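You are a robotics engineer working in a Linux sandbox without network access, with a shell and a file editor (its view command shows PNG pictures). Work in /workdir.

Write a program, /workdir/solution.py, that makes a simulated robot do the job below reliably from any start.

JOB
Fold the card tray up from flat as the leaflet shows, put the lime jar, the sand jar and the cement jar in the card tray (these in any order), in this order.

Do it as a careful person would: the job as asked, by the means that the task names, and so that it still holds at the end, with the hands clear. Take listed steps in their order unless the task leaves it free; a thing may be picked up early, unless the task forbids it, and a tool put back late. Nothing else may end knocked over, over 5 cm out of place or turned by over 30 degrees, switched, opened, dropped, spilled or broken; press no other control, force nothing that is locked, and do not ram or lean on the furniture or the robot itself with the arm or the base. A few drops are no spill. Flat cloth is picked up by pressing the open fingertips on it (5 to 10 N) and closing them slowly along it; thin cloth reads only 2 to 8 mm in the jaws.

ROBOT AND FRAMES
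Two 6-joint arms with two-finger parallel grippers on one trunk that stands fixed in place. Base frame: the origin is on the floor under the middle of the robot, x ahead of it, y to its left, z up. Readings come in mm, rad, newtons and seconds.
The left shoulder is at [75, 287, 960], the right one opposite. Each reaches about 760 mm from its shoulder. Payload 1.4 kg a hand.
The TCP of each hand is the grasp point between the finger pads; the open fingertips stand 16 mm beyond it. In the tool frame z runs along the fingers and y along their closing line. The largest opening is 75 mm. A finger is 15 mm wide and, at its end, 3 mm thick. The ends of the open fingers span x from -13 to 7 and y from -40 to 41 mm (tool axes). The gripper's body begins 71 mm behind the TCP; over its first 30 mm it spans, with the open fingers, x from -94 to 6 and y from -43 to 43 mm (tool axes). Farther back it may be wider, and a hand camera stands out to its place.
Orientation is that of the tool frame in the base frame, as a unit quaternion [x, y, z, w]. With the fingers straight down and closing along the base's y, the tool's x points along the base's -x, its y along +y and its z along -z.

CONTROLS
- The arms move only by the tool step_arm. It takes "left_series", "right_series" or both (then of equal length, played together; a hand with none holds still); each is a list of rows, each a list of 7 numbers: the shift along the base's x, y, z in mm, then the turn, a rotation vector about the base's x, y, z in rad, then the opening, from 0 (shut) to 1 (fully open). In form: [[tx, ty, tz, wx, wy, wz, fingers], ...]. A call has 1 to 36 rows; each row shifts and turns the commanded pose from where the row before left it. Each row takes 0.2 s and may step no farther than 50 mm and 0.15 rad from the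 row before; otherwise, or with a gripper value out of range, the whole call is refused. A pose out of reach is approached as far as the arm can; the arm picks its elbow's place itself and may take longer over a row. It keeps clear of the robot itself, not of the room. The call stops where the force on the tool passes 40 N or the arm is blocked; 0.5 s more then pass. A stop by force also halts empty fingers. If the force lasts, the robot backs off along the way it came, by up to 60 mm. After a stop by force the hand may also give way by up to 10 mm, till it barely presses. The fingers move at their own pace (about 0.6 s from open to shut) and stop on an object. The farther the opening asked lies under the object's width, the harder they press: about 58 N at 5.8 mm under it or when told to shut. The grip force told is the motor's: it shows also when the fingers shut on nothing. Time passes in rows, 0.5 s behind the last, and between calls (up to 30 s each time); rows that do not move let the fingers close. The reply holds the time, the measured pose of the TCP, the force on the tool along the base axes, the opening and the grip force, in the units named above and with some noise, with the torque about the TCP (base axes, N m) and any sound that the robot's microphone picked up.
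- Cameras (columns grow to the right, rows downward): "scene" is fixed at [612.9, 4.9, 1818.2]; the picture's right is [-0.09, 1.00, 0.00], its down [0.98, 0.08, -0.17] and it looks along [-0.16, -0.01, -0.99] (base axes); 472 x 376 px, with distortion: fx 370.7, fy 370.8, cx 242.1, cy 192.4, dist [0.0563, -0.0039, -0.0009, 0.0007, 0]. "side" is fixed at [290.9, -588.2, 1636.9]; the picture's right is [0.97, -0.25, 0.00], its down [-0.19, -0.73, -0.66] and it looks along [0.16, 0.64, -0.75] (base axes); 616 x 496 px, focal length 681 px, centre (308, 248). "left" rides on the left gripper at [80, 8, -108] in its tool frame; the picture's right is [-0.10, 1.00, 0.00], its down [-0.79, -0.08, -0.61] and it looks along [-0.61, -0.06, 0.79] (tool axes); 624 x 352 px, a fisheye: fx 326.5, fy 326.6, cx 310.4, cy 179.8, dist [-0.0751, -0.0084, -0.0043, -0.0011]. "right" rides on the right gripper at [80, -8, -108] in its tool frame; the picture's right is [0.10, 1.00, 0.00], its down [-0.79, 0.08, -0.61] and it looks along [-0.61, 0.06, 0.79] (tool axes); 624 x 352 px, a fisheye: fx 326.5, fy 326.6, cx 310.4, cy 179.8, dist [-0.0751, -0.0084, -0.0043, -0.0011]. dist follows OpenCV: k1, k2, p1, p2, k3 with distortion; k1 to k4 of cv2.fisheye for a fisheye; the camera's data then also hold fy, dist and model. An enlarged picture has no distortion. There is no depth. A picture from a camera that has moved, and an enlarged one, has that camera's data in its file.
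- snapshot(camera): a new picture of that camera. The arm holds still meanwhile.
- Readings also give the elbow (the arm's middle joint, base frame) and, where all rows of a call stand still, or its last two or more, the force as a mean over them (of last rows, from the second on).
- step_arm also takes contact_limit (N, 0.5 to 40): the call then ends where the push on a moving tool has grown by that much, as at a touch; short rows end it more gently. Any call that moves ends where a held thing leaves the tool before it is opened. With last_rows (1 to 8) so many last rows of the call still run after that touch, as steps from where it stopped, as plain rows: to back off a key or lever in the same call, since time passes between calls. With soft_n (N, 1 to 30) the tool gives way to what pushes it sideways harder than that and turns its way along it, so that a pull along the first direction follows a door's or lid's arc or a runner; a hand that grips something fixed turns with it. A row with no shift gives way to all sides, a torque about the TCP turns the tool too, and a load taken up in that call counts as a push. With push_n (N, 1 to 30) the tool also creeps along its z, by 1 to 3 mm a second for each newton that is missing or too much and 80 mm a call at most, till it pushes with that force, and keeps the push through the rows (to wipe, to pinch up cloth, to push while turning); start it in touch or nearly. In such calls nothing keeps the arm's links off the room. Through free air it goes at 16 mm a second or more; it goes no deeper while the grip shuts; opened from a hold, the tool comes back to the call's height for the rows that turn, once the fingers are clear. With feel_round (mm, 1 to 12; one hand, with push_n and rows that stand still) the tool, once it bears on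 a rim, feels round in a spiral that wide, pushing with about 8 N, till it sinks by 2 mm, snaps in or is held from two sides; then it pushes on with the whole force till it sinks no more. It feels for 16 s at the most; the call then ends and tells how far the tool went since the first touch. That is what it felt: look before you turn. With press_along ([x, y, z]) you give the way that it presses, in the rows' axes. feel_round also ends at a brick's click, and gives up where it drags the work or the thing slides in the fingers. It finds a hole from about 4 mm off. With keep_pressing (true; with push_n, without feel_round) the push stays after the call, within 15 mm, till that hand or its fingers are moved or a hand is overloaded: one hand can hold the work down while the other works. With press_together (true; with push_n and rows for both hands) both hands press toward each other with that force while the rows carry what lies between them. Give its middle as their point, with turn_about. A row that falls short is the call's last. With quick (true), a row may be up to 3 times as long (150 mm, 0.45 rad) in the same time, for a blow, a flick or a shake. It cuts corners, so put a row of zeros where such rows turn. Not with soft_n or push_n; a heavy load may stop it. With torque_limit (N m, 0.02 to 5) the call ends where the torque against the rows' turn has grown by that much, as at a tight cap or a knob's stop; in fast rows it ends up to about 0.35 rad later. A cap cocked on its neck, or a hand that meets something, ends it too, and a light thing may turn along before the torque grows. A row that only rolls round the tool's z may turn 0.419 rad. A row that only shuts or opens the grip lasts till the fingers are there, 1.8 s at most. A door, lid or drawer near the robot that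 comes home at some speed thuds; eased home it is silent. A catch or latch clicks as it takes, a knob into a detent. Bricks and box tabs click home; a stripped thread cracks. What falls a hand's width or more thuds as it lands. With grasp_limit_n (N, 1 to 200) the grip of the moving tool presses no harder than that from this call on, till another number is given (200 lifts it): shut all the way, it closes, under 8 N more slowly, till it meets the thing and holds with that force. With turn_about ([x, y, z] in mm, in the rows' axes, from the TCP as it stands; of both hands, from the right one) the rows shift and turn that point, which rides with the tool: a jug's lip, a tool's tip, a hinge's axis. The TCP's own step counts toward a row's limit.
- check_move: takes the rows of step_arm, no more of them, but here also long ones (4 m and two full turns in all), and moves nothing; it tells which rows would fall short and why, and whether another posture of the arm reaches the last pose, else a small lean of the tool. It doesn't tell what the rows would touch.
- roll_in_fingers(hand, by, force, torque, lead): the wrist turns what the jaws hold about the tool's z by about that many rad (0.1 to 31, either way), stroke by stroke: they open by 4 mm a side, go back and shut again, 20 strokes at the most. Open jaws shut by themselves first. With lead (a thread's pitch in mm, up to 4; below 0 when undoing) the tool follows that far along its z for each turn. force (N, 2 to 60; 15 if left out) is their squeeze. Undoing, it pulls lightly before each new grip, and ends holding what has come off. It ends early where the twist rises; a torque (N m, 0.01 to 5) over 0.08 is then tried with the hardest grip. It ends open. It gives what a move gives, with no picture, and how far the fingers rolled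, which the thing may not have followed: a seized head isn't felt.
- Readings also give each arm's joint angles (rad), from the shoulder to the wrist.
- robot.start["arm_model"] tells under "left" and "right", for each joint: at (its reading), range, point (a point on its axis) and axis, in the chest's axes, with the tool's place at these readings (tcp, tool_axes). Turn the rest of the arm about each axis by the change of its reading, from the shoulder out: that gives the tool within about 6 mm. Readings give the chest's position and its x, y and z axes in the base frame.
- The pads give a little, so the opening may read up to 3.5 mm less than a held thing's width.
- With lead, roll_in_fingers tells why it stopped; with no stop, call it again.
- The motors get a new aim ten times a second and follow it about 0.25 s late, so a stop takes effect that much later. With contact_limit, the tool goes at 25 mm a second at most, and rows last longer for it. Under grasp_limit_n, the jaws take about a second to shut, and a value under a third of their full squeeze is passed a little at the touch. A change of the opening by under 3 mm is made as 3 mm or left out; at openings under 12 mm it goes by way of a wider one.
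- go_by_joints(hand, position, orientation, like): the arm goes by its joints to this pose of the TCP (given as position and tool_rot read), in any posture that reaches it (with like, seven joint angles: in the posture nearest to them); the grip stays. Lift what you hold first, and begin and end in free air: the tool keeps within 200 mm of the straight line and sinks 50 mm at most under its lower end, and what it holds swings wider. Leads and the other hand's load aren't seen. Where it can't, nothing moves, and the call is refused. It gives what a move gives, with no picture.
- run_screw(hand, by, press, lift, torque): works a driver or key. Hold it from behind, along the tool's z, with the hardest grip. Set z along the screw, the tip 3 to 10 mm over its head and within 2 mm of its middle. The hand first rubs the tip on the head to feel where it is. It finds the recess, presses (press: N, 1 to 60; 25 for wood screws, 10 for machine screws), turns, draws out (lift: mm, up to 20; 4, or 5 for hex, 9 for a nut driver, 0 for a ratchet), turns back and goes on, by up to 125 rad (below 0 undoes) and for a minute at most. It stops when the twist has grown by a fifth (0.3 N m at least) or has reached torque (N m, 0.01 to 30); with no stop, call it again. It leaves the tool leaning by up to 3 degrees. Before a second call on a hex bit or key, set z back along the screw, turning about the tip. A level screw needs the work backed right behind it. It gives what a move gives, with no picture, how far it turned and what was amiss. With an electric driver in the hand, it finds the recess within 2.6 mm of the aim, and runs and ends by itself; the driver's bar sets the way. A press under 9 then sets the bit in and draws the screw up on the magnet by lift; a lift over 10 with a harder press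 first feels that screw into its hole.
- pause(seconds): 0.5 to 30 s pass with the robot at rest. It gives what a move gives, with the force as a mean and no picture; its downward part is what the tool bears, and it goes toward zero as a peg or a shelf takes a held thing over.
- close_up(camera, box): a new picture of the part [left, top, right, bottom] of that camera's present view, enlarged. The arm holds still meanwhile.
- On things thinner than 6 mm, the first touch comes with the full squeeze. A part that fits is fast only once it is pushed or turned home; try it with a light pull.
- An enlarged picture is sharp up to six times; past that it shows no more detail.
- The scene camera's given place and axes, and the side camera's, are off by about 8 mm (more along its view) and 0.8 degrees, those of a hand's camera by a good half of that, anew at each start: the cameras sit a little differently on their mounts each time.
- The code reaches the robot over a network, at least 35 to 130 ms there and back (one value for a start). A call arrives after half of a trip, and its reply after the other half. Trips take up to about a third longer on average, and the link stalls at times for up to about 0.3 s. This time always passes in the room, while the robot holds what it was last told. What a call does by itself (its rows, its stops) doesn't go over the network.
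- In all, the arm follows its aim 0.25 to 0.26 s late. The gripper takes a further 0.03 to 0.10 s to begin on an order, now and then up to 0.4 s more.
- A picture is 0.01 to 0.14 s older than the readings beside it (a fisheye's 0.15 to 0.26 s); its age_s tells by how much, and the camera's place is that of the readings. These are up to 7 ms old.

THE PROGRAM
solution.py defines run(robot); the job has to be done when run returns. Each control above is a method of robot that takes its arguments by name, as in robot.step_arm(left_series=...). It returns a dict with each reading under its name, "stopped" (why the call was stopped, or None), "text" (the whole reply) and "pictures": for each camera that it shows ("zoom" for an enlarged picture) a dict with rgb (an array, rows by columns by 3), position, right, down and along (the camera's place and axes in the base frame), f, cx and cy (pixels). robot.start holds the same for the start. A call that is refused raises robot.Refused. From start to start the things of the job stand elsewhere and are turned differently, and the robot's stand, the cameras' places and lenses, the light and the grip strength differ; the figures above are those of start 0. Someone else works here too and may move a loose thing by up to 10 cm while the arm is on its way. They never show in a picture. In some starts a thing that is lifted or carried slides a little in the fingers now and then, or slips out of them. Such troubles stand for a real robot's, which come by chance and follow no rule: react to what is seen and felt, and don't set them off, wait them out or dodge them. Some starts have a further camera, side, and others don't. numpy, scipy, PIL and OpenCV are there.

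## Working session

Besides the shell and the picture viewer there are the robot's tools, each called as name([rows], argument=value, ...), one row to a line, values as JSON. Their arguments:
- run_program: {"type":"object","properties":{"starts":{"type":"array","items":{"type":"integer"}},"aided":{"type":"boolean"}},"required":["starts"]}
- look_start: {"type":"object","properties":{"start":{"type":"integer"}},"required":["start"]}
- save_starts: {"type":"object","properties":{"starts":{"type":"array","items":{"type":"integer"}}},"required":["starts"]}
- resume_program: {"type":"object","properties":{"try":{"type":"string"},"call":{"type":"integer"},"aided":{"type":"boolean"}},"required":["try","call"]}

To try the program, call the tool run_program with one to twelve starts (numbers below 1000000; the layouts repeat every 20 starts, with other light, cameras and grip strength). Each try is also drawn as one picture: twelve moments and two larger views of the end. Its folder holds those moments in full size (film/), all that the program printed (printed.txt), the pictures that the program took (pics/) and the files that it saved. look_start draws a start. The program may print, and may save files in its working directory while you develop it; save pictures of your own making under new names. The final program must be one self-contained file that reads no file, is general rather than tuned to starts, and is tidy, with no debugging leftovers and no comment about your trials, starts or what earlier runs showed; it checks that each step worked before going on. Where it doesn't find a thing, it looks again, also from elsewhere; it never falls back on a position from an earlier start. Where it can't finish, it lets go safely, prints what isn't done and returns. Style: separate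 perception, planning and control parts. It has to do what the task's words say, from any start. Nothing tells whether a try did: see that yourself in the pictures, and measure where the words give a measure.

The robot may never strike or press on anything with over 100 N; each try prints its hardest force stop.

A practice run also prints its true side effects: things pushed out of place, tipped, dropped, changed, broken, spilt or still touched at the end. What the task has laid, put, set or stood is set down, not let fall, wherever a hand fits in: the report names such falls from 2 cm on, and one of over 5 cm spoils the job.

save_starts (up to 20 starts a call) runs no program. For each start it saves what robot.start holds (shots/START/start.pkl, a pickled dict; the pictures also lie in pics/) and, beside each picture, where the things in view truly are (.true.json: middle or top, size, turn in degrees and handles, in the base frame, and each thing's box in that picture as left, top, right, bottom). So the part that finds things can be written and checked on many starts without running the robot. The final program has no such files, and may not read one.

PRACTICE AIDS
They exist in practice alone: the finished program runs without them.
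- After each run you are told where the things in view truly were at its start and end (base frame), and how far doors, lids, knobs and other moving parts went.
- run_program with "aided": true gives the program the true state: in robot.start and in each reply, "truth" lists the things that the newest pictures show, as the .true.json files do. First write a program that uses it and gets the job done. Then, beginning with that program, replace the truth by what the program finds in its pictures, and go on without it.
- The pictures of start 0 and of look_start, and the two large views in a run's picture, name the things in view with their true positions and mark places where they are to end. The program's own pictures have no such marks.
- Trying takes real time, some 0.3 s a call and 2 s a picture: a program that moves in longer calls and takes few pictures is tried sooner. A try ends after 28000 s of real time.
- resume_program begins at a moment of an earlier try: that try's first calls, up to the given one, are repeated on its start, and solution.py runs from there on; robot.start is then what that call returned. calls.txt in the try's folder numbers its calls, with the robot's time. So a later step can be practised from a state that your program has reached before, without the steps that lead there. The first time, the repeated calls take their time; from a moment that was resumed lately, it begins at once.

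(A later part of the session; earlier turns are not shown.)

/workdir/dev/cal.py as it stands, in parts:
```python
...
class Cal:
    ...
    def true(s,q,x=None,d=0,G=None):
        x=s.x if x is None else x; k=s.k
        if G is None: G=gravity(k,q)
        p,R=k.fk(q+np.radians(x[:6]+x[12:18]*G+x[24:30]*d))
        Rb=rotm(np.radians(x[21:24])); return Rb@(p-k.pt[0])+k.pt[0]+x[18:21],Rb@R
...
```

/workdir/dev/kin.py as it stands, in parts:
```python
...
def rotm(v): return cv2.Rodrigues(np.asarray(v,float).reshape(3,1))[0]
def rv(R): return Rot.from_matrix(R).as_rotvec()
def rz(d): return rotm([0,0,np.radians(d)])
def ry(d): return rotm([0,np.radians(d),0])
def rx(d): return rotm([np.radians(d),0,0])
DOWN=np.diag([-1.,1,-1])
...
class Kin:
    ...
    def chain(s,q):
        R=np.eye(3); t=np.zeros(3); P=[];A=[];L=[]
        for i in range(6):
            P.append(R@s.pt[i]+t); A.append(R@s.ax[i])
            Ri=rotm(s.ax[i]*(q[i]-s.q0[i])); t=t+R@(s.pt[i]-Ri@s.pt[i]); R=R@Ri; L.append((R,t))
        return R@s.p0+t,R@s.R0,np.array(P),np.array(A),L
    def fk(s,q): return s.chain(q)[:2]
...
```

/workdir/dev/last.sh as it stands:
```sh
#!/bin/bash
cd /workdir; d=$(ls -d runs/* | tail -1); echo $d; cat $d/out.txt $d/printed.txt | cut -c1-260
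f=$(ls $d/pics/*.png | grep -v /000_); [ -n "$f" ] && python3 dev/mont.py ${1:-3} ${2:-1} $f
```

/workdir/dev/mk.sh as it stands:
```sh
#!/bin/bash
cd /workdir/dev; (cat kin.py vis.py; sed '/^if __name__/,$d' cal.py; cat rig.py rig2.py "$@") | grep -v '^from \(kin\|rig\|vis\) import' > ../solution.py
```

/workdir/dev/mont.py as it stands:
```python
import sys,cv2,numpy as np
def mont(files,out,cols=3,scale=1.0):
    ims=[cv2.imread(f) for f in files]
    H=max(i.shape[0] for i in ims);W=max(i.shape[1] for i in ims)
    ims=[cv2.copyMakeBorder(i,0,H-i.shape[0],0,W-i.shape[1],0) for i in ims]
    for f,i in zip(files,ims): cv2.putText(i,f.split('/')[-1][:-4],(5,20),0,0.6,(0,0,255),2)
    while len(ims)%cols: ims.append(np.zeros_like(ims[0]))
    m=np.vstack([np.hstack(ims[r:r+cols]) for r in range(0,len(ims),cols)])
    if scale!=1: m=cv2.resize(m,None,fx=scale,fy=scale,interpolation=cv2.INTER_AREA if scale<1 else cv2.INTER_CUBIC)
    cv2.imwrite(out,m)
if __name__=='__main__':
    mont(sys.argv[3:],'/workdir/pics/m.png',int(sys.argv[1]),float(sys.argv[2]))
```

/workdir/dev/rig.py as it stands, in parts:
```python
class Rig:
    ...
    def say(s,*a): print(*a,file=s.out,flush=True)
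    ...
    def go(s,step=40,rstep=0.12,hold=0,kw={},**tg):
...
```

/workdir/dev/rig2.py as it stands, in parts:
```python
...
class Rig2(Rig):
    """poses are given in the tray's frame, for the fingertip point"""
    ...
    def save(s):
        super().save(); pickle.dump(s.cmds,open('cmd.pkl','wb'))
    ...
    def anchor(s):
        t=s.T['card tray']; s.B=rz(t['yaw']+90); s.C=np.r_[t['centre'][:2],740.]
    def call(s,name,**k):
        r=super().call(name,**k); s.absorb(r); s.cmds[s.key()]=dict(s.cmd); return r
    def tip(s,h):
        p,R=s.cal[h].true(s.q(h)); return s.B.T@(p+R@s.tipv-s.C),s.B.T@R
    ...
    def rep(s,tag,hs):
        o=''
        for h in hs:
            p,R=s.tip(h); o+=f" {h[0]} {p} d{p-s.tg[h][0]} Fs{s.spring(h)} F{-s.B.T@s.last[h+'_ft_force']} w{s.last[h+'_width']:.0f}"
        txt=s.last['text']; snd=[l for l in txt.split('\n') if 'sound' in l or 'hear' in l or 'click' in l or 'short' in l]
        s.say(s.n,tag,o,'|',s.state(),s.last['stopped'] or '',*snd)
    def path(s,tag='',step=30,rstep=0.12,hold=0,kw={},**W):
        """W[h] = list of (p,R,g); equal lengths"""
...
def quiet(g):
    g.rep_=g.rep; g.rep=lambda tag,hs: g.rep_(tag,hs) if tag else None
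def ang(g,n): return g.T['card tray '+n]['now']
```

```bash
cd /workdir; bash dev/last.sh 3 1
```

```text
runs/016_start8
4 down  l [92.9 21.1  4.7] d[ 4.9  1.1 -3.3] Fs[-0.9  0.5  2.8] F[-0.5  0.5 -0.9] w75 | tray [0, 0, 1] yaw 3 tilt 0 B=51 
6 close  l [69.7 19.5  3.7] d[ 3.2 -0.5 -4.3] Fs[-0.7  1.   3.9] F[-4.7  0.7 -0.9] w8 | tray [-1, 0, 1] yaw 3 tilt 0 B=81 
7 over20  l [67.5 19.2  4.1] d[ 3.4 -0.8 -3.9] Fs[-4.3  3.3  7.9] F[-2.  -2.8 -8.2] w3 | tray [1, 0, 1] yaw 3 tilt 0 B=106 
9 open  l [70.7 20.2  4.7] d[ 4.2  0.2 -3.8] Fs[-1.1  0.8  4. ] F[ 0.3  0.3 -1.6] w75 | tray [-5, 0, 1] yaw 4 tilt 0 B=57 
11 over20  l [63.6 18.6  4.7] d[-0.5 -1.4 -3.4] Fs[-2.7  2.6  5. ] F[ 0.9 -0.4 -6.8] w2 | tray [-2, 0, 1] yaw 4 tilt 0 B=108 
12 waited  l [64.4 18.7  4.5] d[ 0.3 -1.3 -3.6] Fs[-3.   2.7  5.6] F[ 1.2 -1.4 -7.1] w2 | tray [-2, 0, 1] yaw 4 tilt 0 B=108 
14 open  l [68.2 18.9  5. ] d[ 1.7 -1.1 -3.5] Fs[-0.7  1.2  3.8] F[ 1.1  0.5 -1. ] w75 | tray [-5, -1, 1] yaw 4 tilt 0 B=63 
   IK short left 1 [ 27.8  15.6 151.   -7.8  99.3 118. ] [64. 20.  8.]
16 over42  l [66.7 15.3  6.3] d[ 4.9 -4.7 -0.4] Fs[-6.7  3.2  3.8] F[-0.3 -5.4 -9.5] w6 | tray [0, 0, 2] yaw 3 tilt 0 B=124 
   IK short left 15 [ 37.9  25.7 166.9 -49.4 115.2 118. ] [61.8 20.   6.7]
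18 open  l [67.9 19.2  3.9] d[ 1.4 -0.8 -4.6] Fs[-0.8  1.3  4.8] F[ 2.6 -0.7 -0.9] w75 | tray [-1, 0, 1] yaw 3 tilt 0 B=69 
   IK short left 4 [ 31.4  16.3 158.4 -22.8 104.6 118. ] [63.1 20.   7.6]
20 over42  l [64.4 15.5  4.7] d[ 2.6 -4.5 -2. ] Fs[-6.   3.2  4.1] F[ -0.2  -2.1 -11.6] w3 | tray [0, 0, 1] yaw 2 tilt 0 B=128 
21 waited  l [63.9 15.6  4.5] d[ 2.1 -4.4 -2.2] Fs[-5.7  3.1  3.7] F[  0.6  -3.  -10.9] w3 | tray [0, -1, 1] yaw 2 tilt 0 B=129 
   IK short left 10 [ 37.6  25.8 167.1 -50.3 114.4 118. ] [61.8 20.   6.7]
23 open  l [69.9 18.3  3.8] d[ 3.4 -1.7 -4.7] Fs[-1.   1.6  5.2] F[-0.3  0.9 -0.2] w75 | tray [1, -1, 1] yaw 2 tilt 0 B=76 
25 open  l [67.7 20.   3.7] d[ 1.2 -0.  -4.8] Fs[-0.6  1.1  4.4] F[ 1.  -0.2 -1.1] w75 | tray [3, 1, 1] yaw 2 tilt 0 B=76 
26 waited  l [68.8 19.9  3.4] d[ 2.3 -0.1 -5.1] Fs[-0.7  1.2  4.6] F[ 0.5  0.3 -0.3] w75 | tray [3, 1, 1] yaw 2 tilt 0 B=76 ls: cannot access 'runs/016_start8/pics/*.png': No such file or directory
```

```bash
cd /workdir/dev; cat > t7.py <<'E'
from kin import *
import glob
for i in range(20):
    T={}
    for f in glob.glob(f'../shots/{i}/pics/*.true.json'):
        for t in json.load(open(f))['things']: T[t['name']]=t
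    st=pickle.load(open(f'../shots/{i}/start.pkl','rb'))
    g=lambda n:(T[n]['centre'][:2],T[n]['yaw']) if n in T else None
    print(i,g('card tray'),'dish',g('jar tray'),'leaf',g('card tray leaflet'),T.get('card tray leaflet',{}).get('size'),st['chest position'])
k=Kin(st,'left'); print(np.degrees(k.q0)); p,R,P,A,L=k.chain(np.array([0,0,np.pi/2,np.pi/2,np.pi/2,0])); np.set_printoptions(precision=2); print(p,R,P,A,sep='\n')
E
python3 t7.py; pip list 2>/dev/null | wc -l; pip list 2>/dev/null | tr -s ' ' | tr '\n' ';'
```

```text
0 ([418.0, 129.0], -87.0) dish None leaf None None [-0.1, 0.1, 960.0]
1 ([355.0, 174.0], -85.0) dish None leaf None None [-0.1, -0.1, 960.0]
2 ([315.0, 130.0], -90.0) dish ([406.0, -189.0], 93.0) leaf None None [0.0, -0.0, 959.9]
3 ([415.0, 230.0], -90.0) dish ([433.0, -84.0], 91.0) leaf None None [0.2, 0.1, 960.0]
4 ([315.0, 130.0], -90.0) dish ([383.0, -234.0], 79.0) leaf None None [-0.1, 0.1, 960.0]
5 ([365.0, 230.0], -90.0) dish None leaf None None [-0.1, 0.0, 960.0]
6 ([395.0, 126.0], -88.0) dish None leaf None None [0.1, 0.1, 960.1]
7 ([303.0, 123.0], -94.0) dish ([330.0, -194.0], -91.0) leaf None None [0.2, 0.1, 960.1]
8 ([365.0, 180.0], -90.0) dish ([405.0, -140.0], -90.0) leaf None None [0.1, -0.2, 959.9]
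9 ([365.0, 230.0], -90.0) dish ([360.0, -103.0], -88.0) leaf None None [0.1, -0.1, 959.8]
10 ([315.0, 130.0], -90.0) dish ([439.0, -232.0], 109.0) leaf None None [-0.1, -0.0, 960.0]
11 ([465.0, 130.0], -90.0) dish None leaf None None [0.0, -0.1, 960.0]
12 ([415.0, 180.0], -90.0) dish None leaf None None [-0.1, 0.1, 959.9]
13 ([415.0, 230.0], -90.0) dish None leaf None None [-0.1, -0.2, 960.1]
14 ([401.0, 73.0], -84.0) dish ([419.0, -233.0], -101.0) leaf None None [0.1, -0.1, 960.0]
15 ([310.0, 75.0], -86.0) dish None leaf None None [0.0, -0.1, 960.0]
16 ([415.0, 130.0], -90.0) dish ([498.0, -213.0], -79.0) leaf None None [0.1, 0.1, 959.9]
17 ([465.0, 180.0], -90.0) dish None leaf None None [0.1, 0.1, 960.1]
18 ([314.0, 124.0], -87.0) dish None leaf None None [0.1, -0.2, 960.1]
19 ([281.0, 178.0], -90.0) dish None leaf None None [0.0, -0.0, 960.1]
[27.6 10.5 84.1 85.3 89.8 27.6]
[ 280.98  300.03 1043.78]
[[-1. -0. -0.]
 [-0.  1. -0.]
 [ 0. -0. -1.]]
[[  60.    300.    919.2 ]
 [  79.99  299.97  960.1 ]
 [  80.01  300.   1224.13]
 [ 325.06  299.98 1284.05]
 [ 364.53  300.   1210.14]
 [ 324.98  299.99 1174.75]]
[[ 0.  0. -1.]
 [ 0.  1.  0.]
 [ 0.  1. -0.]
 [ 0.  1.  0.]
 [ 1. -0. -0.]
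 [ 0.  0.  1.]]
0
```

View /workdir/pics/all_scene.png

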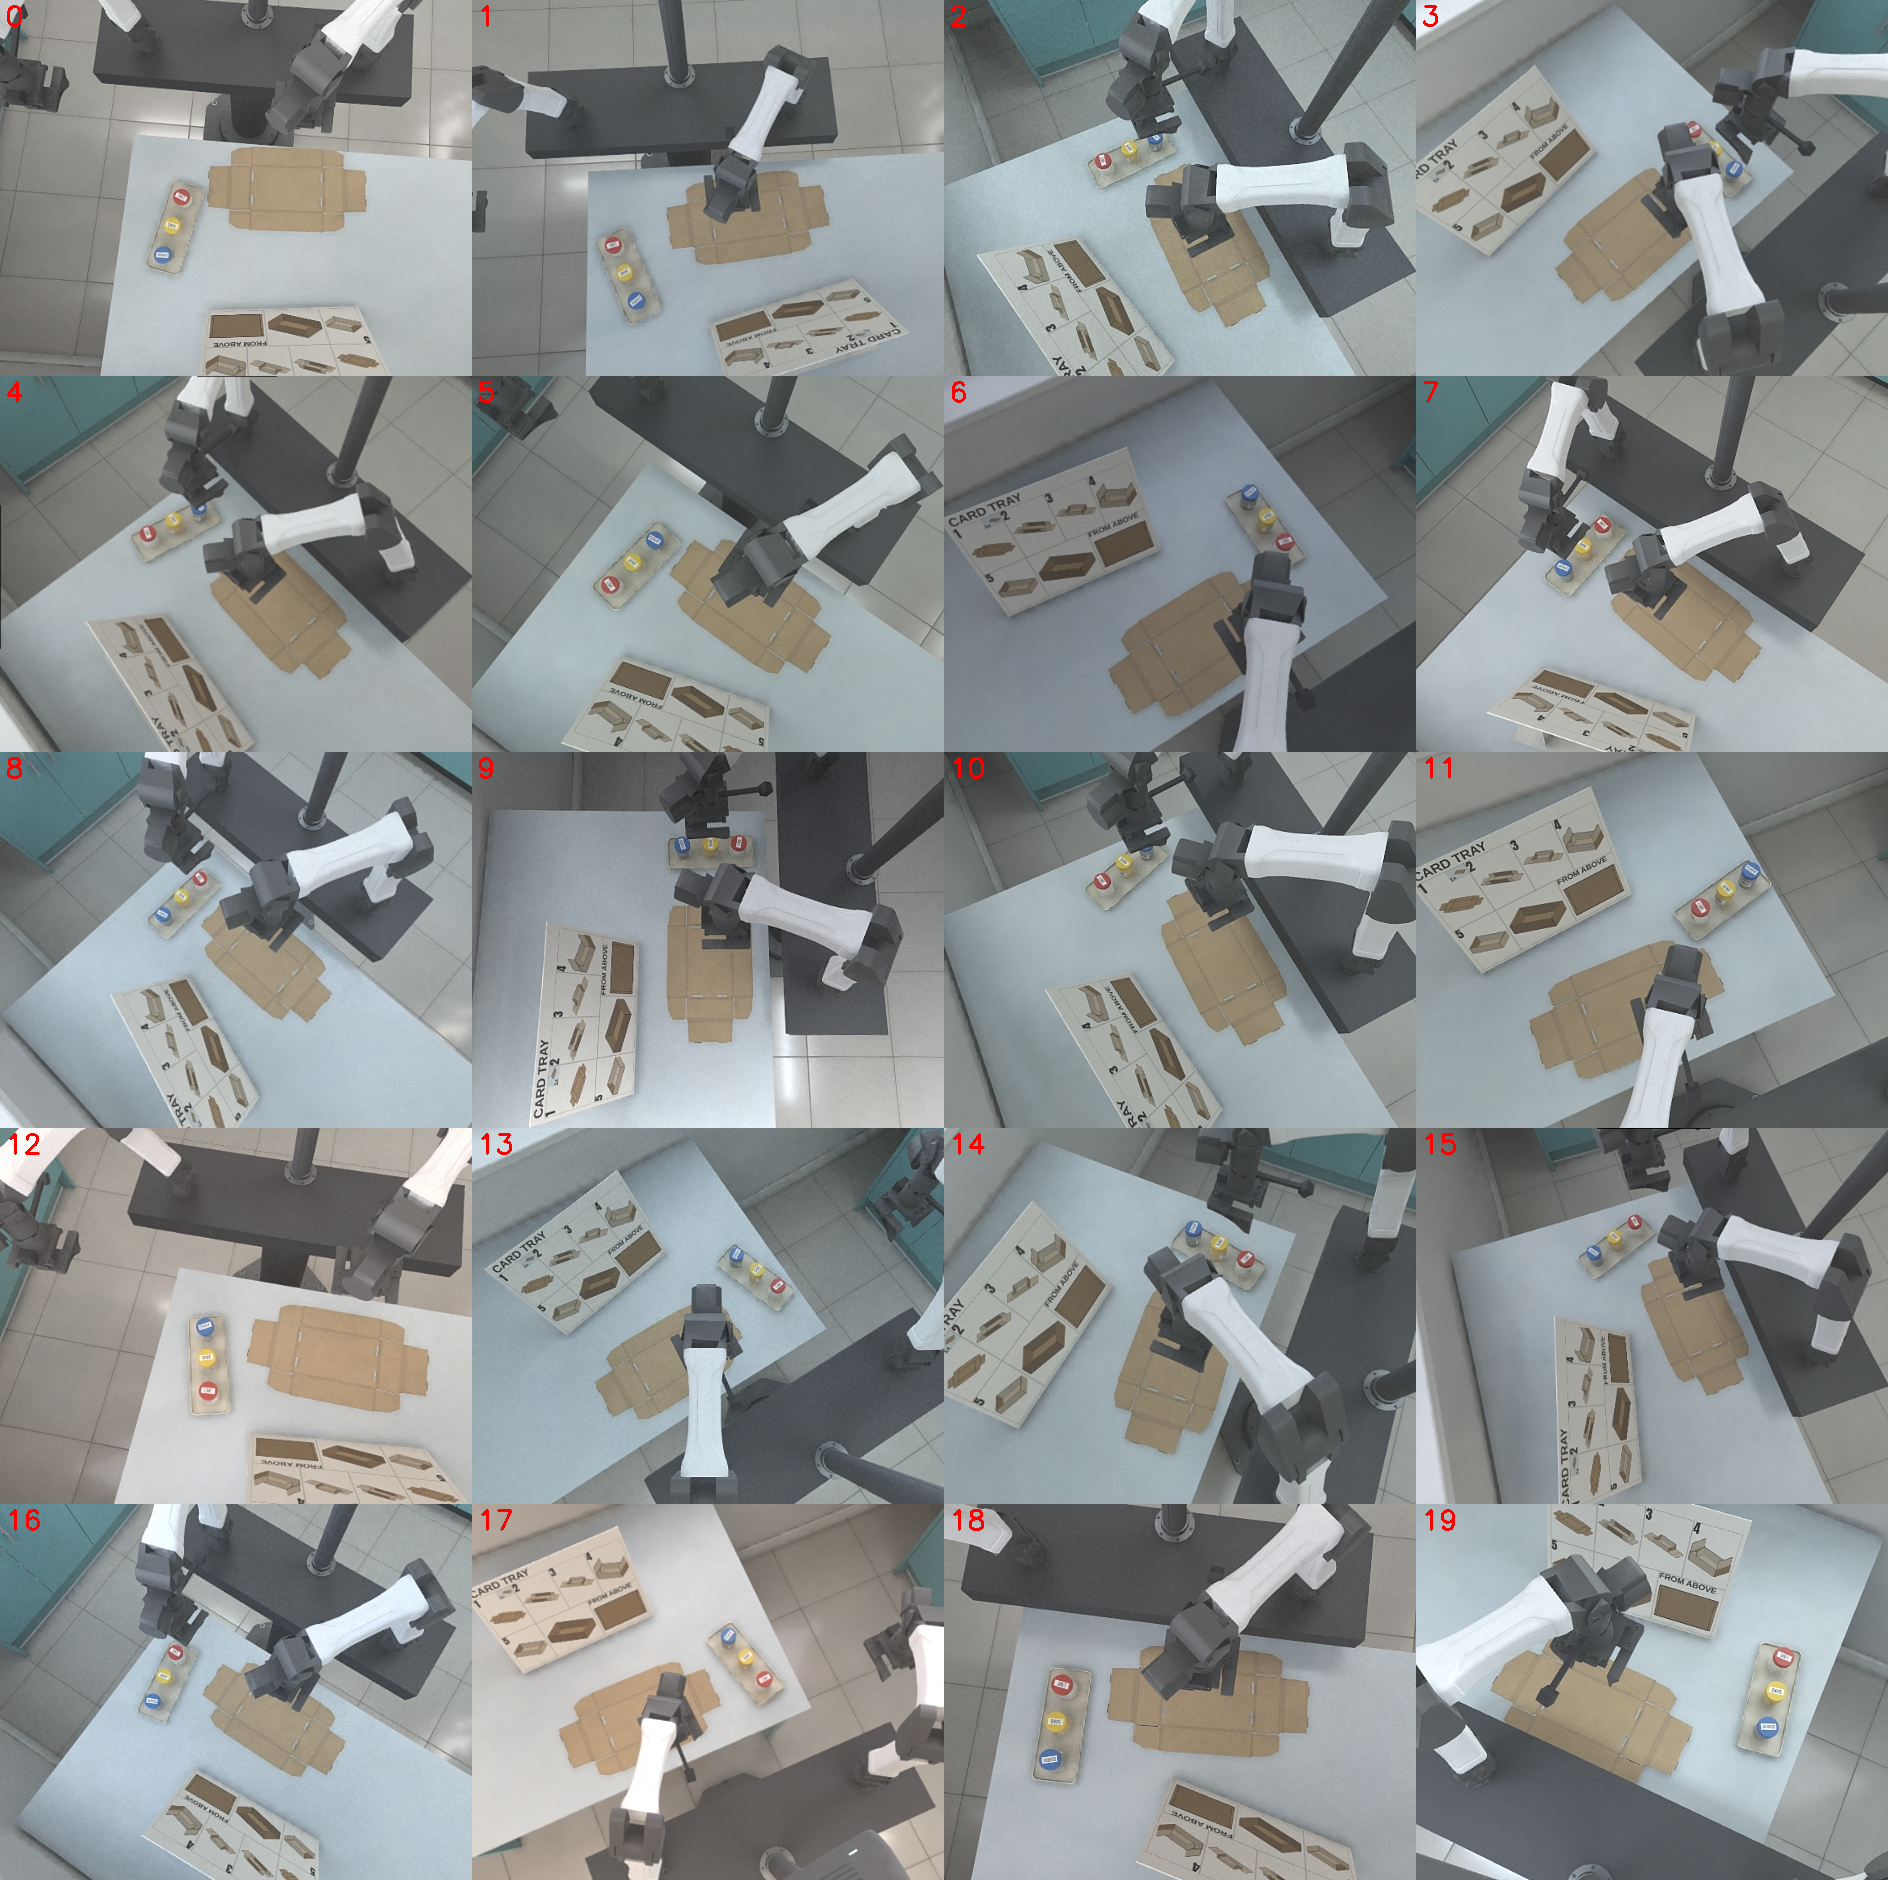

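```bash
cd /workdir; python3 dev/mont.py 3 0.85 runs/003_start0/pics/05[13679]_zoom.png runs/003_start0/pics/060_zoom.png
```

```text
(no output)
```

View /workdir/pics/m.png

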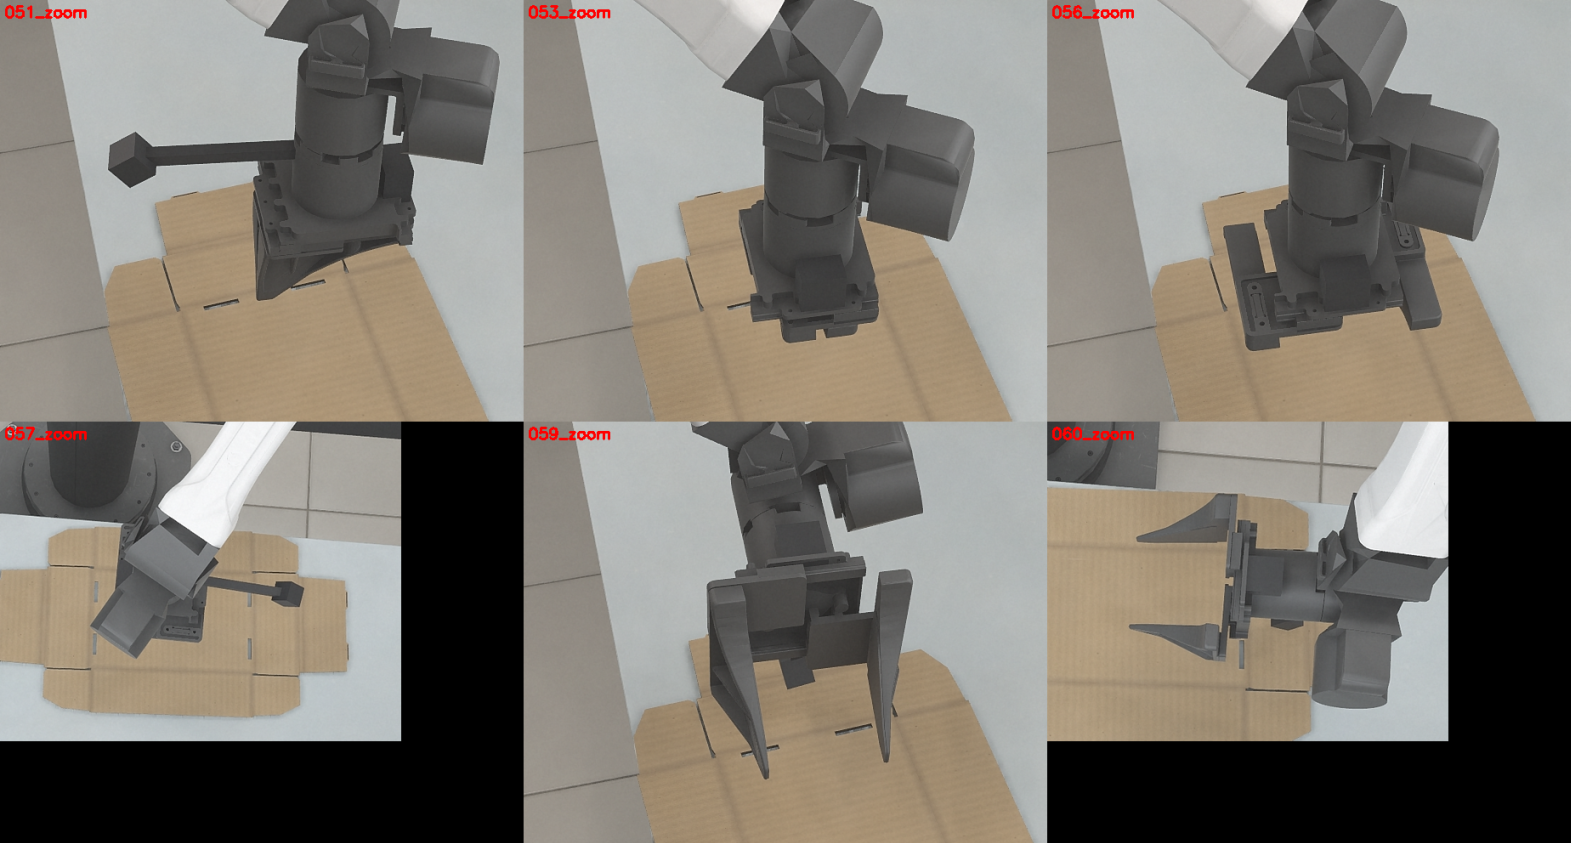

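```bash
cd /workdir/dev; cat > aik.py <<'E'
from kin import *
LIM=np.array([[-148,173],[-88,118],[20,175],[-88,88],[2,178],[-118,118.]])
def aik(h,tip,R):
    W=np.array(tip,float)+R@[-44,0,-182.4]-[60,300 if h=='left' else -300,960]
    a=np.arctan2(W[1],W[0]); Ra=rz(-np.degrees(a))@R; z=Ra[:,2]
    d=np.array([z[0],z[2]]); d/=np.linalg.norm(d)
    J=np.array([np.hypot(W[0],W[1])-20,W[2]])-74*d
    L1,L2=264,252.3; D=np.linalg.norm(J)
    if D>L1+L2: return np.full(6,999.)
    pit=np.arctan2(d[0],-d[1])
    e=np.arccos((D*D-L1*L1-L2*L2)/(2*L1*L2))
    q2=np.arctan2(J[0],J[1])-np.arctan2(L2*np.sin(e),L1+L2*np.cos(e))
    q3=e+np.arctan2(60,245)
    q4=np.pi*1.0-q2-q3-pit
    Rb=ry(np.degrees(pit))@Ra
    s=np.arcsin(Rb[1,2]); Rc=rx(-np.degrees(s))@Rb
    q6=np.arctan2(-Rc[1,0],-Rc[0,0])
    return np.degrees([-a,q2,q3,q4,np.pi/2+s,q6])
def margin(h,tip,R):
    q=aik(h,tip,R); return np.minimum(q-LIM[:,0],LIM[:,1]-q).min()
if __name__=='__main__':
    st=pickle.load(open('../shots/8/start.pkl','rb')); k=Kin(st,'left')
    for q in ([20,40,100,30,70,50],[-10,60,70,50,120,-80]):
        p,R=k.fk(np.radians(q)); print(q,aik('left',p+R@[0,0,16],R))
    for name,sg in(('front',-1),('back',1)):
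      for h in('left','right'):
        print(name,h)
        for y in(80,130,180,230):
            row=[]
            for x in(280,315,350,385,420,465):
                best=(0,)
                for v in(-70,0,70):
                  for roll in(90,-90):
                    for t in(-30,-15,0,15,30,45):
                        top=-1
                        for o in range(0,61,5):
                            if margin(h,[x+sg*66,y+v,748],ry(-sg*o)@rx(t)@rz(roll)@DOWN)<3: break
                            top=o
                        if top>best[0] or (top==best[0]>0 and abs(t)<abs(best[3])): best=(top,v,roll,t)
                row.append(f'{str(best):22s}')
            print(y,*row)
E
python3 aik.py
```

```text
[20, 40, 100, 30, 70, 50] [ 20.  40. 100.  30.  70.  50.]
[-10, 60, 70, 50, 120, -80] [-10.   60.   69.9  50.  120.  -80. ]
front left
80 (60, 70, -90, 0)       (60, 70, 90, -15)      (60, 70, 90, -30)      (55, 0, 90, -30)       (50, 0, 90, -30)       (45, 0, 90, -30)      
130 (60, 70, 90, 0)        (60, 70, 90, 0)        (60, 0, 90, -30)       (55, 0, 90, -30)       (50, -70, 90, -30)     (45, -70, 90, -30)    
180 (60, 0, -90, 0)        (60, 0, 90, 0)         (60, -70, 90, -30)     (55, -70, 90, -30)     (50, -70, 90, -30)     (40, -70, 90, -30)    
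230 (60, -70, -90, 0)      (60, 0, 90, 0)         (60, -70, 90, -30)     (55, -70, 90, -30)     (50, -70, 90, -30)     (40, -70, 90, -30)    
front right
80 (60, -70, 90, 30)      (60, -70, 90, 30)      (60, -70, 90, 45)      (60, -70, 90, 45)      (55, -70, 90, 45)      (45, -70, 90, 45)     
130 (60, -70, 90, 30)      (60, -70, 90, 30)      (60, -70, 90, 45)      (60, -70, 90, 45)      (55, -70, 90, 45)      (40, -70, 90, 45)     
180 (60, -70, 90, 30)      (60, -70, 90, 30)      (60, -70, 90, 45)      (60, -70, 90, 45)      (50, -70, 90, 45)      (35, -70, 90, 45)     
230 (60, -70, 90, 30)      (60, -70, 90, 45)      (60, -70, 90, 45)      (55, -70, 90, 45)      (45, -70, 90, 45)      (30, -70, 90, 45)     
back left
80 (60, -70, -90, 0)      (60, -70, -90, 0)      (60, -70, -90, 0)      (60, -70, -90, 0)      (60, 0, 90, 0)         (60, 0, 90, 0)        
130 (60, -70, -90, 0)      (60, -70, -90, 0)      (60, -70, -90, 0)      (60, -70, -90, 0)      (60, -70, -90, 0)      (60, -70, 90, 0)      
180 (60, -70, -90, 0)      (60, -70, -90, 0)      (60, -70, -90, 0)      (60, -70, 90, 0)       (60, -70, 90, 0)       (60, -70, 90, 0)      
230 (60, -70, -90, 0)      (60, -70, -90, 0)      (60, -70, -90, 0)      (60, -70, 90, 0)       (60, -70, 90, 0)       (60, -70, 90, 0)      
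back right
80 (60, -70, 90, 0)       (60, -70, 90, 0)       (60, -70, 90, 0)       (60, -70, 90, 0)       (60, -70, 90, 15)      (60, -70, 90, 30)     
130 (60, -70, 90, 0)       (60, -70, 90, 0)       (60, -70, 90, 15)      (60, -70, 90, 15)      (60, -70, 90, 30)      (60, -70, 90, 45)     
180 (60, -70, 90, 15)      (60, -70, 90, 15)      (60, -70, 90, 15)      (60, -70, 90, 30)      (60, -70, 90, 30)      (60, -70, 90, 45)     
230 (60, -70, 90, 15)      (60, -70, 90, 30)      (60, -70, 90, 30)      (60, -70, 90, 45)      (60, -70, 90, 45)      (0,)                  
```

```bash
cd /workdir/dev; cat > e12.py <<'E'
def run(robot):
    g=Rig2(robot,'start8'); quiet(g)
    g.path('',left=([40,100,130],rz(90)@DOWN,1),right=([-100,-450,250],DOWN,0))
    W=lambda: g.last['left_width']
    for names,d,E,lat,R0,grip in ((['back wall'],[1,0,0],124.4,[0,40,0],rz(90)@DOWN,3),(['front wall'],[-1,0,0],124.4,[0,40,0],rz(90)@DOWN,6),
            (['left inner wall','left wall top','left outer wall'],[0,1,0],229,[0,0,0],DOWN,4)):
        d=np.array(d,float); ax=np.cross(d,[0,0,1]); sg=-np.sign(R0[:,1]@d)
        A=lambda: [ang(g,n) for n in names]
        def P(phi,F,z=3,cmd=1): return (d*(E-70)+lat+[0,0,z],rotm(ax*np.radians(phi))@R0,cmd,[0,0,-F])
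        g.anchor(); g.tipv=np.array([0,sg*39,16]); g.tg['left']=g.tip('left')
        g.path('',left=P(-3,0,30))
        g.path('',left=P(-3,0,10),hold=2)
        g.path('',left=P(-3,3),hold=2)
        g.path('press',left=P(-4,12),hold=2)
        g.tipv=np.array([0,sg*36,16])
        g.path('close',left=P(-4,12,cmd=0),hold=8,kw=dict(grasp_limit_n=grip))
        g.say(g.last['left_finger_force'])
        g.path('lift',left=P(5,12,cmd=0),rstep=0.06)
        o=[(A(),W())]
        for i in range(6):
            g.call('pause',seconds=1.5); o.append((A(),W()))
        g.say(o)
        g.path('',left=P(5,12),hold=3)
        g.path('',left=P(0,0,5),hold=0)
        g.path('off',left=P(0,0,40),hold=0)
        g.say(A())
    g.save()
E
bash mk.sh e12.py; python3 dry.py 8
```

```text
Traceback (most recent call last):
  File "/workdir/dev/dry.py", line 31, in <module>
    S.run(Fake(int(sys.argv[1])))
    ~~~~~^^^^^^^^^^^^^^^^^^^^^^^^
  File "/workdir/solution.py", line 315, in run
    o=[(A(),W())]
        ~^^
  File "/workdir/solution.py", line 304, in <lambda>
    A=lambda: [ang(g,n) for n in names]
               ~~~^^^^^
  File "/workdir/solution.py", line 296, in ang
    def ang(g,n): return g.T['card tray '+n]['now']
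                         ~~~^^^^^^^^^^^^^^^^
KeyError: 'card tray left inner wall'
```

```bash
cd /workdir/dev; sed -i "s/def ang(g,n): return g.T\['card tray '+n\]\['now'\]/def ang(g,n): return g.T.get('card tray '+n,{}).get('now',-99)/" rig2.py
cat >> rig2.py <<'E'
def park(g):
    g.go(left=([250,470,1000],DOWN,1.0),right=([250,-400,1000],DOWN,0.0))
    for h in g.tg: g.tg[h]=g.tip(h); g.qc[h]=g.q(h)
    g.call('snapshot',camera='scene')
E
sed -i "s/    g.path('',left=(\[40,100,130\],rz(90)@DOWN,1),right=.*/    park(g); g.path('',left=([40,100,130],rz(90)@DOWN,1))/" e12.py; bash mk.sh e12.py; python3 dry.py 8
```

```text
(no output)
```

run_program(starts=[8], aided=true)

```text
start 8: the program ran to its end; ended at 87 s after 48 calls; force stops 0; side effects: none; picture: runs/017_start8/film.png
truly, at the start (base frame, mm): card tray middle [365.0, 180.0, 741.0], turned -90.0 degrees; lime jar middle [323.0, -140.0, 777.0], turned -90.0 degrees; card tray inside top [369.0, 180.0, 743.0], turned -90.0 degrees; sand jar middle [405.0, -140.0, 777.0], turned -90.0 degrees; cement jar middle [487.0, -140.0, 777.0], turned -90.0 degrees; jar tray middle [405.0, -140.0, 745.0], turned -90.0 degrees; card tray front wall middle [269.0, 180.0, 741.0], turned to 0.0 degrees (shut 90.0, open 0.0); card tray right inner wall middle [365.0, -22.0, 741.0], turned to 0.0 degrees (shut 90.0, open 0.0); card tray right front ear middle [271.0, 45.0, 741.0], turned to 0.0 degrees (shut 90.0, open 0.0); card tray right wall top middle [365.0, 10.0, 741.0], turned to 0.0 degrees (shut 90.0, open 0.0); card tray right outer wall middle [365.0, 42.0, 741.0], turned to 0.0 degrees (shut 90.0, open 0.0); card tray back wall middle [461.0, 180.0, 741.0], turned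 to 0.0 degrees (shut 90.0, open 0.0); card tray left front ear middle [271.0, 315.0, 741.0], turned to 0.0 degrees (shut 90.0, open 0.0); card tray left outer wall middle [365.0, 318.0, 741.0], turned to 0.0 degrees (shut 90.0, open 0.0); card tray right back ear middle [459.0, 45.0, 741.0], turned to 0.0 degrees (shut 90.0, open 0.0); card tray left wall top middle [365.0, 350.0, 741.0], turned to 0.0 degrees (shut 90.0, open 0.0)
truly, at the end (base frame, mm): card tray middle [360.0, 181.0, 742.0], turned -90.0 degrees; lime jar middle [323.0, -140.0, 777.0], turned -90.0 degrees; card tray inside top [364.0, 181.0, 743.0], turned -90.0 degrees; sand jar middle [405.0, -140.0, 777.0], turned -90.0 degrees; cement jar middle [487.0, -140.0, 777.0], turned -90.0 degrees; card tray left inner wall middle [360.0, 383.0, 742.0], turned to 0.8 degrees (shut 90.0, open 0.0); card tray left wall top middle [360.0, 351.0, 742.0], turned to 0.6 degrees (shut 90.0, open 0.0); card tray left outer wall middle [360.0, 319.0, 741.0], turned to -0.0 degrees (shut 90.0, open 0.0); card tray left front ear middle [266.0, 316.0, 742.0], turned to 0.1 degrees (shut 90.0, open 0.0); card tray left back ear middle [455.0, 316.0, 742.0], turned to 0.0 degrees (shut 90.0, open 0.0); card tray front wall middle [265.0, 181.0, 742.0], turned to 0.1 degrees (shut 90.0, open 0.0); card tray back wall middle [456.0, 182.0, 742.0], turned to 0.1 degrees (shut 90.0, open 0.0); card tray right outer wall middle [361.0, 44.0, 742.0], turned to -0.0 degrees (shut 90.0, open 0.0); card tray right front ear middle [266.0, 47.0, 742.0], turned to 0.1 degrees (shut 90.0, open 0.0); card tray right back ear middle [455.0, 47.0, 742.0], turned to 0.1 degrees (shut 90.0, open 0.0); card tray right wall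 top middle [361.0, 12.0, 741.0], turned to 0.0 degrees (shut 90.0, open 0.0)
truly, parts that move: card tray front wall turns from 90 (shut) to 0 (open) degrees: 0 at the start, 0 to 9.1 on the way, 0.1 at the end; card tray right inner wall turns from 90 (shut) to 0 (open) degrees: 0 at the start, 0 to 0 on the way, 0 at the end; card tray right front ear turns from 90 (shut) to 0 (open) degrees: 0 at the start, 0 to 0.1 on the way, 0.1 at the end; card tray right wall top turns from 90 (shut) to 0 (open) degrees: 0 at the start, 0 to 0 on the way, 0 at the end; card tray right outer wall turns from 90 (shut) to 0 (open) degrees: 0 at the start, 0 to 0.3 on the way, -0 at the end; card tray back wall turns from 90 (shut) to 0 (open) degrees: 0 at the start, 0 to 0.1 on the way, 0.1 at the end; card tray left front ear turns from 90 (shut) to 0 (open) degrees: 0 at the start, 0 to 0.1 on the way, 0.1 at the end; card tray left outer wall turns from 90 (shut) to 0 (open) degrees: 0 at the start, -0.1 to 0.2 on the way, -0 at the end
```

```bash
cd /workdir; bash dev/last.sh 3 1
```

```text
runs/017_start8
7 press  l [54.1 45.   2.3] d[-0.3  5.  -0.7] Fs[ -0.3  -1.  -13.7] F[  4.   -0.9 -13.6] w75 | tray [0, 0, 1] yaw 0 tilt 0  
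8 close  l [61.6 43.3  1.1] d[ 7.2  3.3 -1.9] Fs[ -0.8  -0.7 -12.5] F[  0.2  -1.1 -12.1] w62 | tray [1, 0, 2] yaw 0 tilt 0  
2.3
9 lift  l [51.3 43.6 -0.6] d[-3.1  3.6 -3.6] Fs[ -0.4  -0.3 -11.7] F[  1.3  -1.5 -13.3] w40 | tray [3, 0, 2] yaw 0 tilt 0  
[([0.1], 39.6), ([0.1], 9.3), ([0.1], 0.0), ([0.1], 0.0), ([0.1], 0.0), ([0.1], 0.0), ([0.1], 0.0)]
18 off  l [52.4 41.6 35.9] d[-2.   1.6 -4.1] Fs[-0.   0.2  1.7] F[0.3 0.  1.6] w75 | tray [1, 0, 1] yaw 0 tilt 0  
[0.1]
22 press  l [-63.4  43.    1.3] d[0. 0. 0.] Fs[0. 0. 0.] F[ -2.6  -0.8 -16.9] w75 | tray [0, 0, 1] yaw 0 tilt 0   left hand out of reach, approached as far as the arm can: row 4 (row 4: the arm would meet the robot's body; short by 4.0 mm and 0.017 rad)
23 close  l [-66.7  42.9   0.9] d[0. 0. 0.] Fs[0. 0. 0.] F[ -1.9  -2.3 -18.6] w61 | tray [-5, 0, 2] yaw 0 tilt 0   left hand out of reach, approached as far as the arm can: row 1 (row 1: the arm would meet the robot's body; short by 6.0 mm and 0.017 rad)
9.3
24 lift  l [-69.2  44.5  -3.7] d[-14.8   4.5  -6.7] Fs[-0.5  0.8 -7.2] F[  1.8   0.1 -31.2] w60 | tray [-5, 0, 1] yaw 0 tilt 0 F=9 
[([9.1], 60.2), ([9.1], 60.2), ([9.1], 60.2), ([9.1], 60.2), ([9.1], 60.1), ([9.1], 60.1), ([9.1], 60.1)]
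33 off  l [-94.3  55.2  21.7] d[-39.9  15.2 -18.3] Fs[ 0.4  1.3 19.2] F[-0.6 -1.1  1.7] w75 | tray [-5, 1, 1] yaw 0 tilt 0  
[0.1]
37 press  l [ -0.9 166.2   0.9] d[-0.9  7.2 -2.1] Fs[  0.   -1.2 -12.9] F[  1.3   2.9 -12.3] w75 | tray [0, 0, 1] yaw 0 tilt 0  
38 close  l [ -1.4 168.3   1. ] d[-1.4  9.3 -2. ] Fs[  0.2  -1.7 -13.2] F[  0.5   0.4 -12.4] w62 | tray [0, 4, 2] yaw 0 tilt 0 lt=1 
6.0
39 lift  l [ -0.7 165.9   0.8] d[-0.7  6.9 -2.2] Fs[ -0.1  -1.3 -12.2] F[  0.3  -0.2 -13. ] w62 | tray [0, 4, 2] yaw 0 tilt 0 lt=5 li=4 
[([4.2, 4.6, -0.1], 62.0), ([4.2, 4.6, -0.1], 62.0), ([4.2, 4.6, -0.1], 62.0), ([4.2, 4.6, -0.1], 62.0), ([4.2, 4.6, -0.1], 62.0), ([4.2, 4.6, -0.1], 61.9), ([4.2, 4.6, -0.1], 61.9)]
48 off  l [ -3.9 162.3  37.1] d[-3.9  3.3 -2.9] Fs[ 0.3 -0.5  1.7] F[4.7 2.6 0.4] w75 | tray [-1, 0, 2] yaw 0 tilt 0 lt=1 li=1 
[0.8, 0.6, -0.0]
```

```bash
cd /workdir/dev; cat > e13.py <<'E'
import re
def run(robot):
    g=Rig(robot)
    g.go(left=([250,470,1000],DOWN,1.0),right=([250,-400,1000],DOWN,0.0))
    first=True
    for h,ys,ts in(('left',(100,180,260),(0,-30,30)),('right',(100,),(40,))):
      for y in ys:
        for t in ts:
          o=[]
          for roll in(90,-90,0):
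            for z,w in((740,1),(700,1),(740,0)):
                R=rx(t)@rz(roll)@DOWN; p=np.array([330,y,z])-R[:,2]*16; c,Rc=g.cmd[h]
                rows=[[*map(float,(p-c+[0,0,150])/4),*map(float,rv(R@Rc.T)/4),w]]*4+[[0,0,-150,0,0,0,w]]+[[-6,0,0,0,0,0,w]]*30
                txt=robot.check_move(**{h+'_series':rows})['text']
                if first: g.say(txt); first=False
                m=re.search(r'rows? (\d+)',txt); why=re.search(r'would meet[^;]*|limit|reach',txt)
                o.append(f"{330-6*(int(m.group(1))-5)}{'' if 'body' in txt else '*'}" if m else '-')
            o.append('|')
          g.say(h,y,t,*o)
E
bash mk.sh e13.py
```

```text
(no output)
```

run_program(starts=[19], aided=true)

```text
start 19: the program ran to its end; ended at 9 s after 91 calls; force stops 0; side effects: none; picture: runs/018_start19/film.png
truly, at the start (base frame, mm): card tray middle [281.0, 178.0, 741.0], turned -90.0 degrees; lime jar middle [556.0, -170.0, 777.0], turned 99.0 degrees; card tray inside top [285.0, 178.0, 743.0], turned -90.0 degrees; sand jar middle [475.0, -184.0, 777.0], turned 99.0 degrees; cement jar middle [394.0, -197.0, 777.0], turned 99.0 degrees; card tray back wall middle [376.0, 177.0, 741.0], turned to 0.0 degrees (shut 90.0, open 0.0); card tray right outer wall middle [280.0, 41.0, 741.0], turned to 0.0 degrees (shut 90.0, open 0.0); card tray front wall middle [185.0, 179.0, 741.0], turned to 0.0 degrees (shut 90.0, open 0.0); card tray right back ear middle [374.0, 43.0, 741.0], turned to 0.0 degrees (shut 90.0, open 0.0); card tray right wall top middle [279.0, 8.0, 741.0], turned to 0.0 degrees (shut 90.0, open 0.0); card tray right front ear middle [185.0, 44.0, 741.0], turned to 0.0 degrees (shut 90.0, open 0.0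); card tray left outer wall middle [282.0, 316.0, 741.0], turned to 0.0 degrees (shut 90.0, open 0.0); card tray right inner wall middle [279.0, -24.0, 741.0], turned to 0.0 degrees (shut 90.0, open 0.0); card tray left back ear middle [376.0, 312.0, 741.0], turned to 0.0 degrees (shut 90.0, open 0.0); card tray left front ear middle [187.0, 313.0, 741.0], turned to 0.0 degrees (shut 90.0, open 0.0); card tray left wall top middle [282.0, 348.0, 741.0], turned to 0.0 degrees (shut 90.0, open 0.0)
truly, at the end (base frame, mm): card tray middle [281.0, 178.0, 741.0], turned -90.0 degrees; lime jar middle [556.0, -170.0, 777.0], turned 99.0 degrees; card tray inside top [285.0, 178.0, 743.0], turned -90.0 degrees; sand jar middle [475.0, -184.0, 777.0], turned 99.0 degrees; cement jar middle [394.0, -197.0, 777.0], turned 99.0 degrees; card tray left inner wall middle [282.0, 380.0, 741.0], turned to 0.0 degrees (shut 90.0, open 0.0); card tray left wall top middle [282.0, 348.0, 741.0], turned to 0.0 degrees (shut 90.0, open 0.0); card tray left outer wall middle [282.0, 316.0, 741.0], turned to 0.0 degrees (shut 90.0, open 0.0); card tray left front ear middle [187.0, 313.0, 741.0], turned to 0.0 degrees (shut 90.0, open 0.0); card tray left back ear middle [376.0, 312.0, 741.0], turned to 0.0 degrees (shut 90.0, open 0.0); card tray front wall middle [185.0, 179.0, 741.0], turned to 0.0 degrees (shut 90.0, open 0.0); jar tray middle [475.0, -184.0, 745.0], turned 99.0 degrees; card tray back wall middle [376.0, 177.0, 741.0], turned to 0.0 degrees (shut 90.0, open 0.0)
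truly, parts that move: card tray back wall turns from 90 (shut) to 0 (open) degrees: 0 at the start, 0 to 0 on the way, 0 at the end; card tray right outer wall turns from 90 (shut) to 0 (open) degrees: 0 at the start, 0 to 0 on the way, 0 at the end; card tray front wall turns from 90 (shut) to 0 (open) degrees: 0 at the start, 0 to 0 on the way, 0 at the end; card tray right back ear turns from 90 (shut) to 0 (open) degrees: 0 at the start, 0 to 0 on the way, 0 at the end; card tray right wall top turns from 90 (shut) to 0 (open) degrees: 0 at the start, 0 to 0 on the way, 0 at the end; card tray right front ear turns from 90 (shut) to 0 (open) degrees: 0 at the start, 0 to 0 on the way, 0 at the end; card tray left outer wall turns from 90 (shut) to 0 (open) degrees: 0 at the start, 0 to 0 on the way, 0 at the end; card tray right inner wall turns from 90 (shut) to 0 (open) degrees: 0 at the start, 0 to 0 on the way, 0 at the end
```

```bash
cd /workdir; cat runs/018*/out.txt | cut -c1-600
```

```text
left hand would fall short: row 4, 5, 6, 7, 8, 9, 10, 11, 12, 13, 14, 15, 16, 17, 18, 19, 20, 21, 22, 23, 24, 25, 26, 27, 28, 29, 30, 31, 32, 33, 34, 35 (row 4: joint 6 at its end (1 is at the shoulder); short by 6.0 mm and 0.017 rad; no clear posture reaches the last pose from here)
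left 100 0 336* 336* 336* | 222 198 222 | 168 258 168 |
left 100 -30 222 204* 222 | 222 222 222 | 258 258 258 |
left 100 30 336* 336* 336* | 222 186 222 | 336* 258 336* |
left 180 0 222 198* 222 | 222 198 222 | 174 258 174 |
left 180 -30 222 186 222 | 222 222 222 | 258 258 258 |
left 180 30 336* 336* 336* | 222 186 222 | 258 258 258 |
left 260 0 222 198 222 | 222 198 222 | 198 258 198 |
left 260 -30 222 186 222 | 222 222 222 | 258 258 258 |
left 260 30 252* 252* 252* | 222 186 222 | 258 258 258 |
right 100 40 198 198 198 | 336* 336* 336* | 258 258 258 |
```

```bash
cd /workdir/dev; cat > e14.py <<'E'
def run(robot):
    g=Rig2(robot,'start8'); quiet(g)
    park(g); g.path('',left=([90,20,100],rz(90)@DOWN,1))
    W=lambda: g.last['left_width']
    R0=rz(90)@DOWN; v=0
    for tilt,grip in((-3.5,8),(-2.5,8),(-1.5,8),(-.5,8),(-2,4),(-2,14),(-2.2,8)):
        g.anchor(); g.tipv=np.array([0,0,16]); g.tg['left']=g.tip('left')
        def pose(fin,u,z,phi,F,cmd=1):
            R=ry(-phi)@R0; tv=np.array([0,fin*37.5,0])
            return (np.array([u,v,z])-R@tv,R,cmd,[0,0,-F])
        g.path('',left=pose(-1,133,8,-6,0),hold=2)
        g.path('',left=pose(-1,133,0,-6,2.5),hold=1)
        g.path('',left=pose(-1,118,0,-6,2),step=5,hold=1)
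        g.anchor(); p,R=g.tip('left'); B=p+R@[0,-37.5,0]
        g.tipv=np.array([0,37.5,16]); g.tg['left']=g.tip('left')
        def P(phi,F,cmd=1): return ([B[0]-75,B[1],3],ry(-phi)@R0,cmd,[0,0,-F])
        g.path('',left=[P(tilt,3),P(tilt,12)],hold=2)
        p,R=g.tip('left'); a0=np.degrees(np.arcsin(-R[2,1]))
        g.path('',left=P(tilt,12,0),hold=8,kw=dict(grasp_limit_n=grip)); w0=W(); f0=g.last['left_finger_force']
        g.path('',left=P(3,12,0),rstep=0.05)
        g.say(tilt,grip,'B',B,'A',p,'tilt',round(a0,1),'w',w0,f0,'->',W(),ang(g,'back wall'))
        if tilt==-2.2:
            for phi in range(8,46,6):
                g.path(f'phi{phi}',left=P(phi,12-phi/8,0),rstep=0.05)
                if W()<45: break
            g.path('open',left=P(phi,6),hold=3)
        else:
            g.path('',left=P(-2,8,0)); g.path('',left=P(-2,3),hold=3)
        g.path('',left=([50,v,40],R0,1))
    g.rep('end',[])
    g.save()
E
bash mk.sh e14.py; python3 dry.py 8
```

```text
(no output)
```

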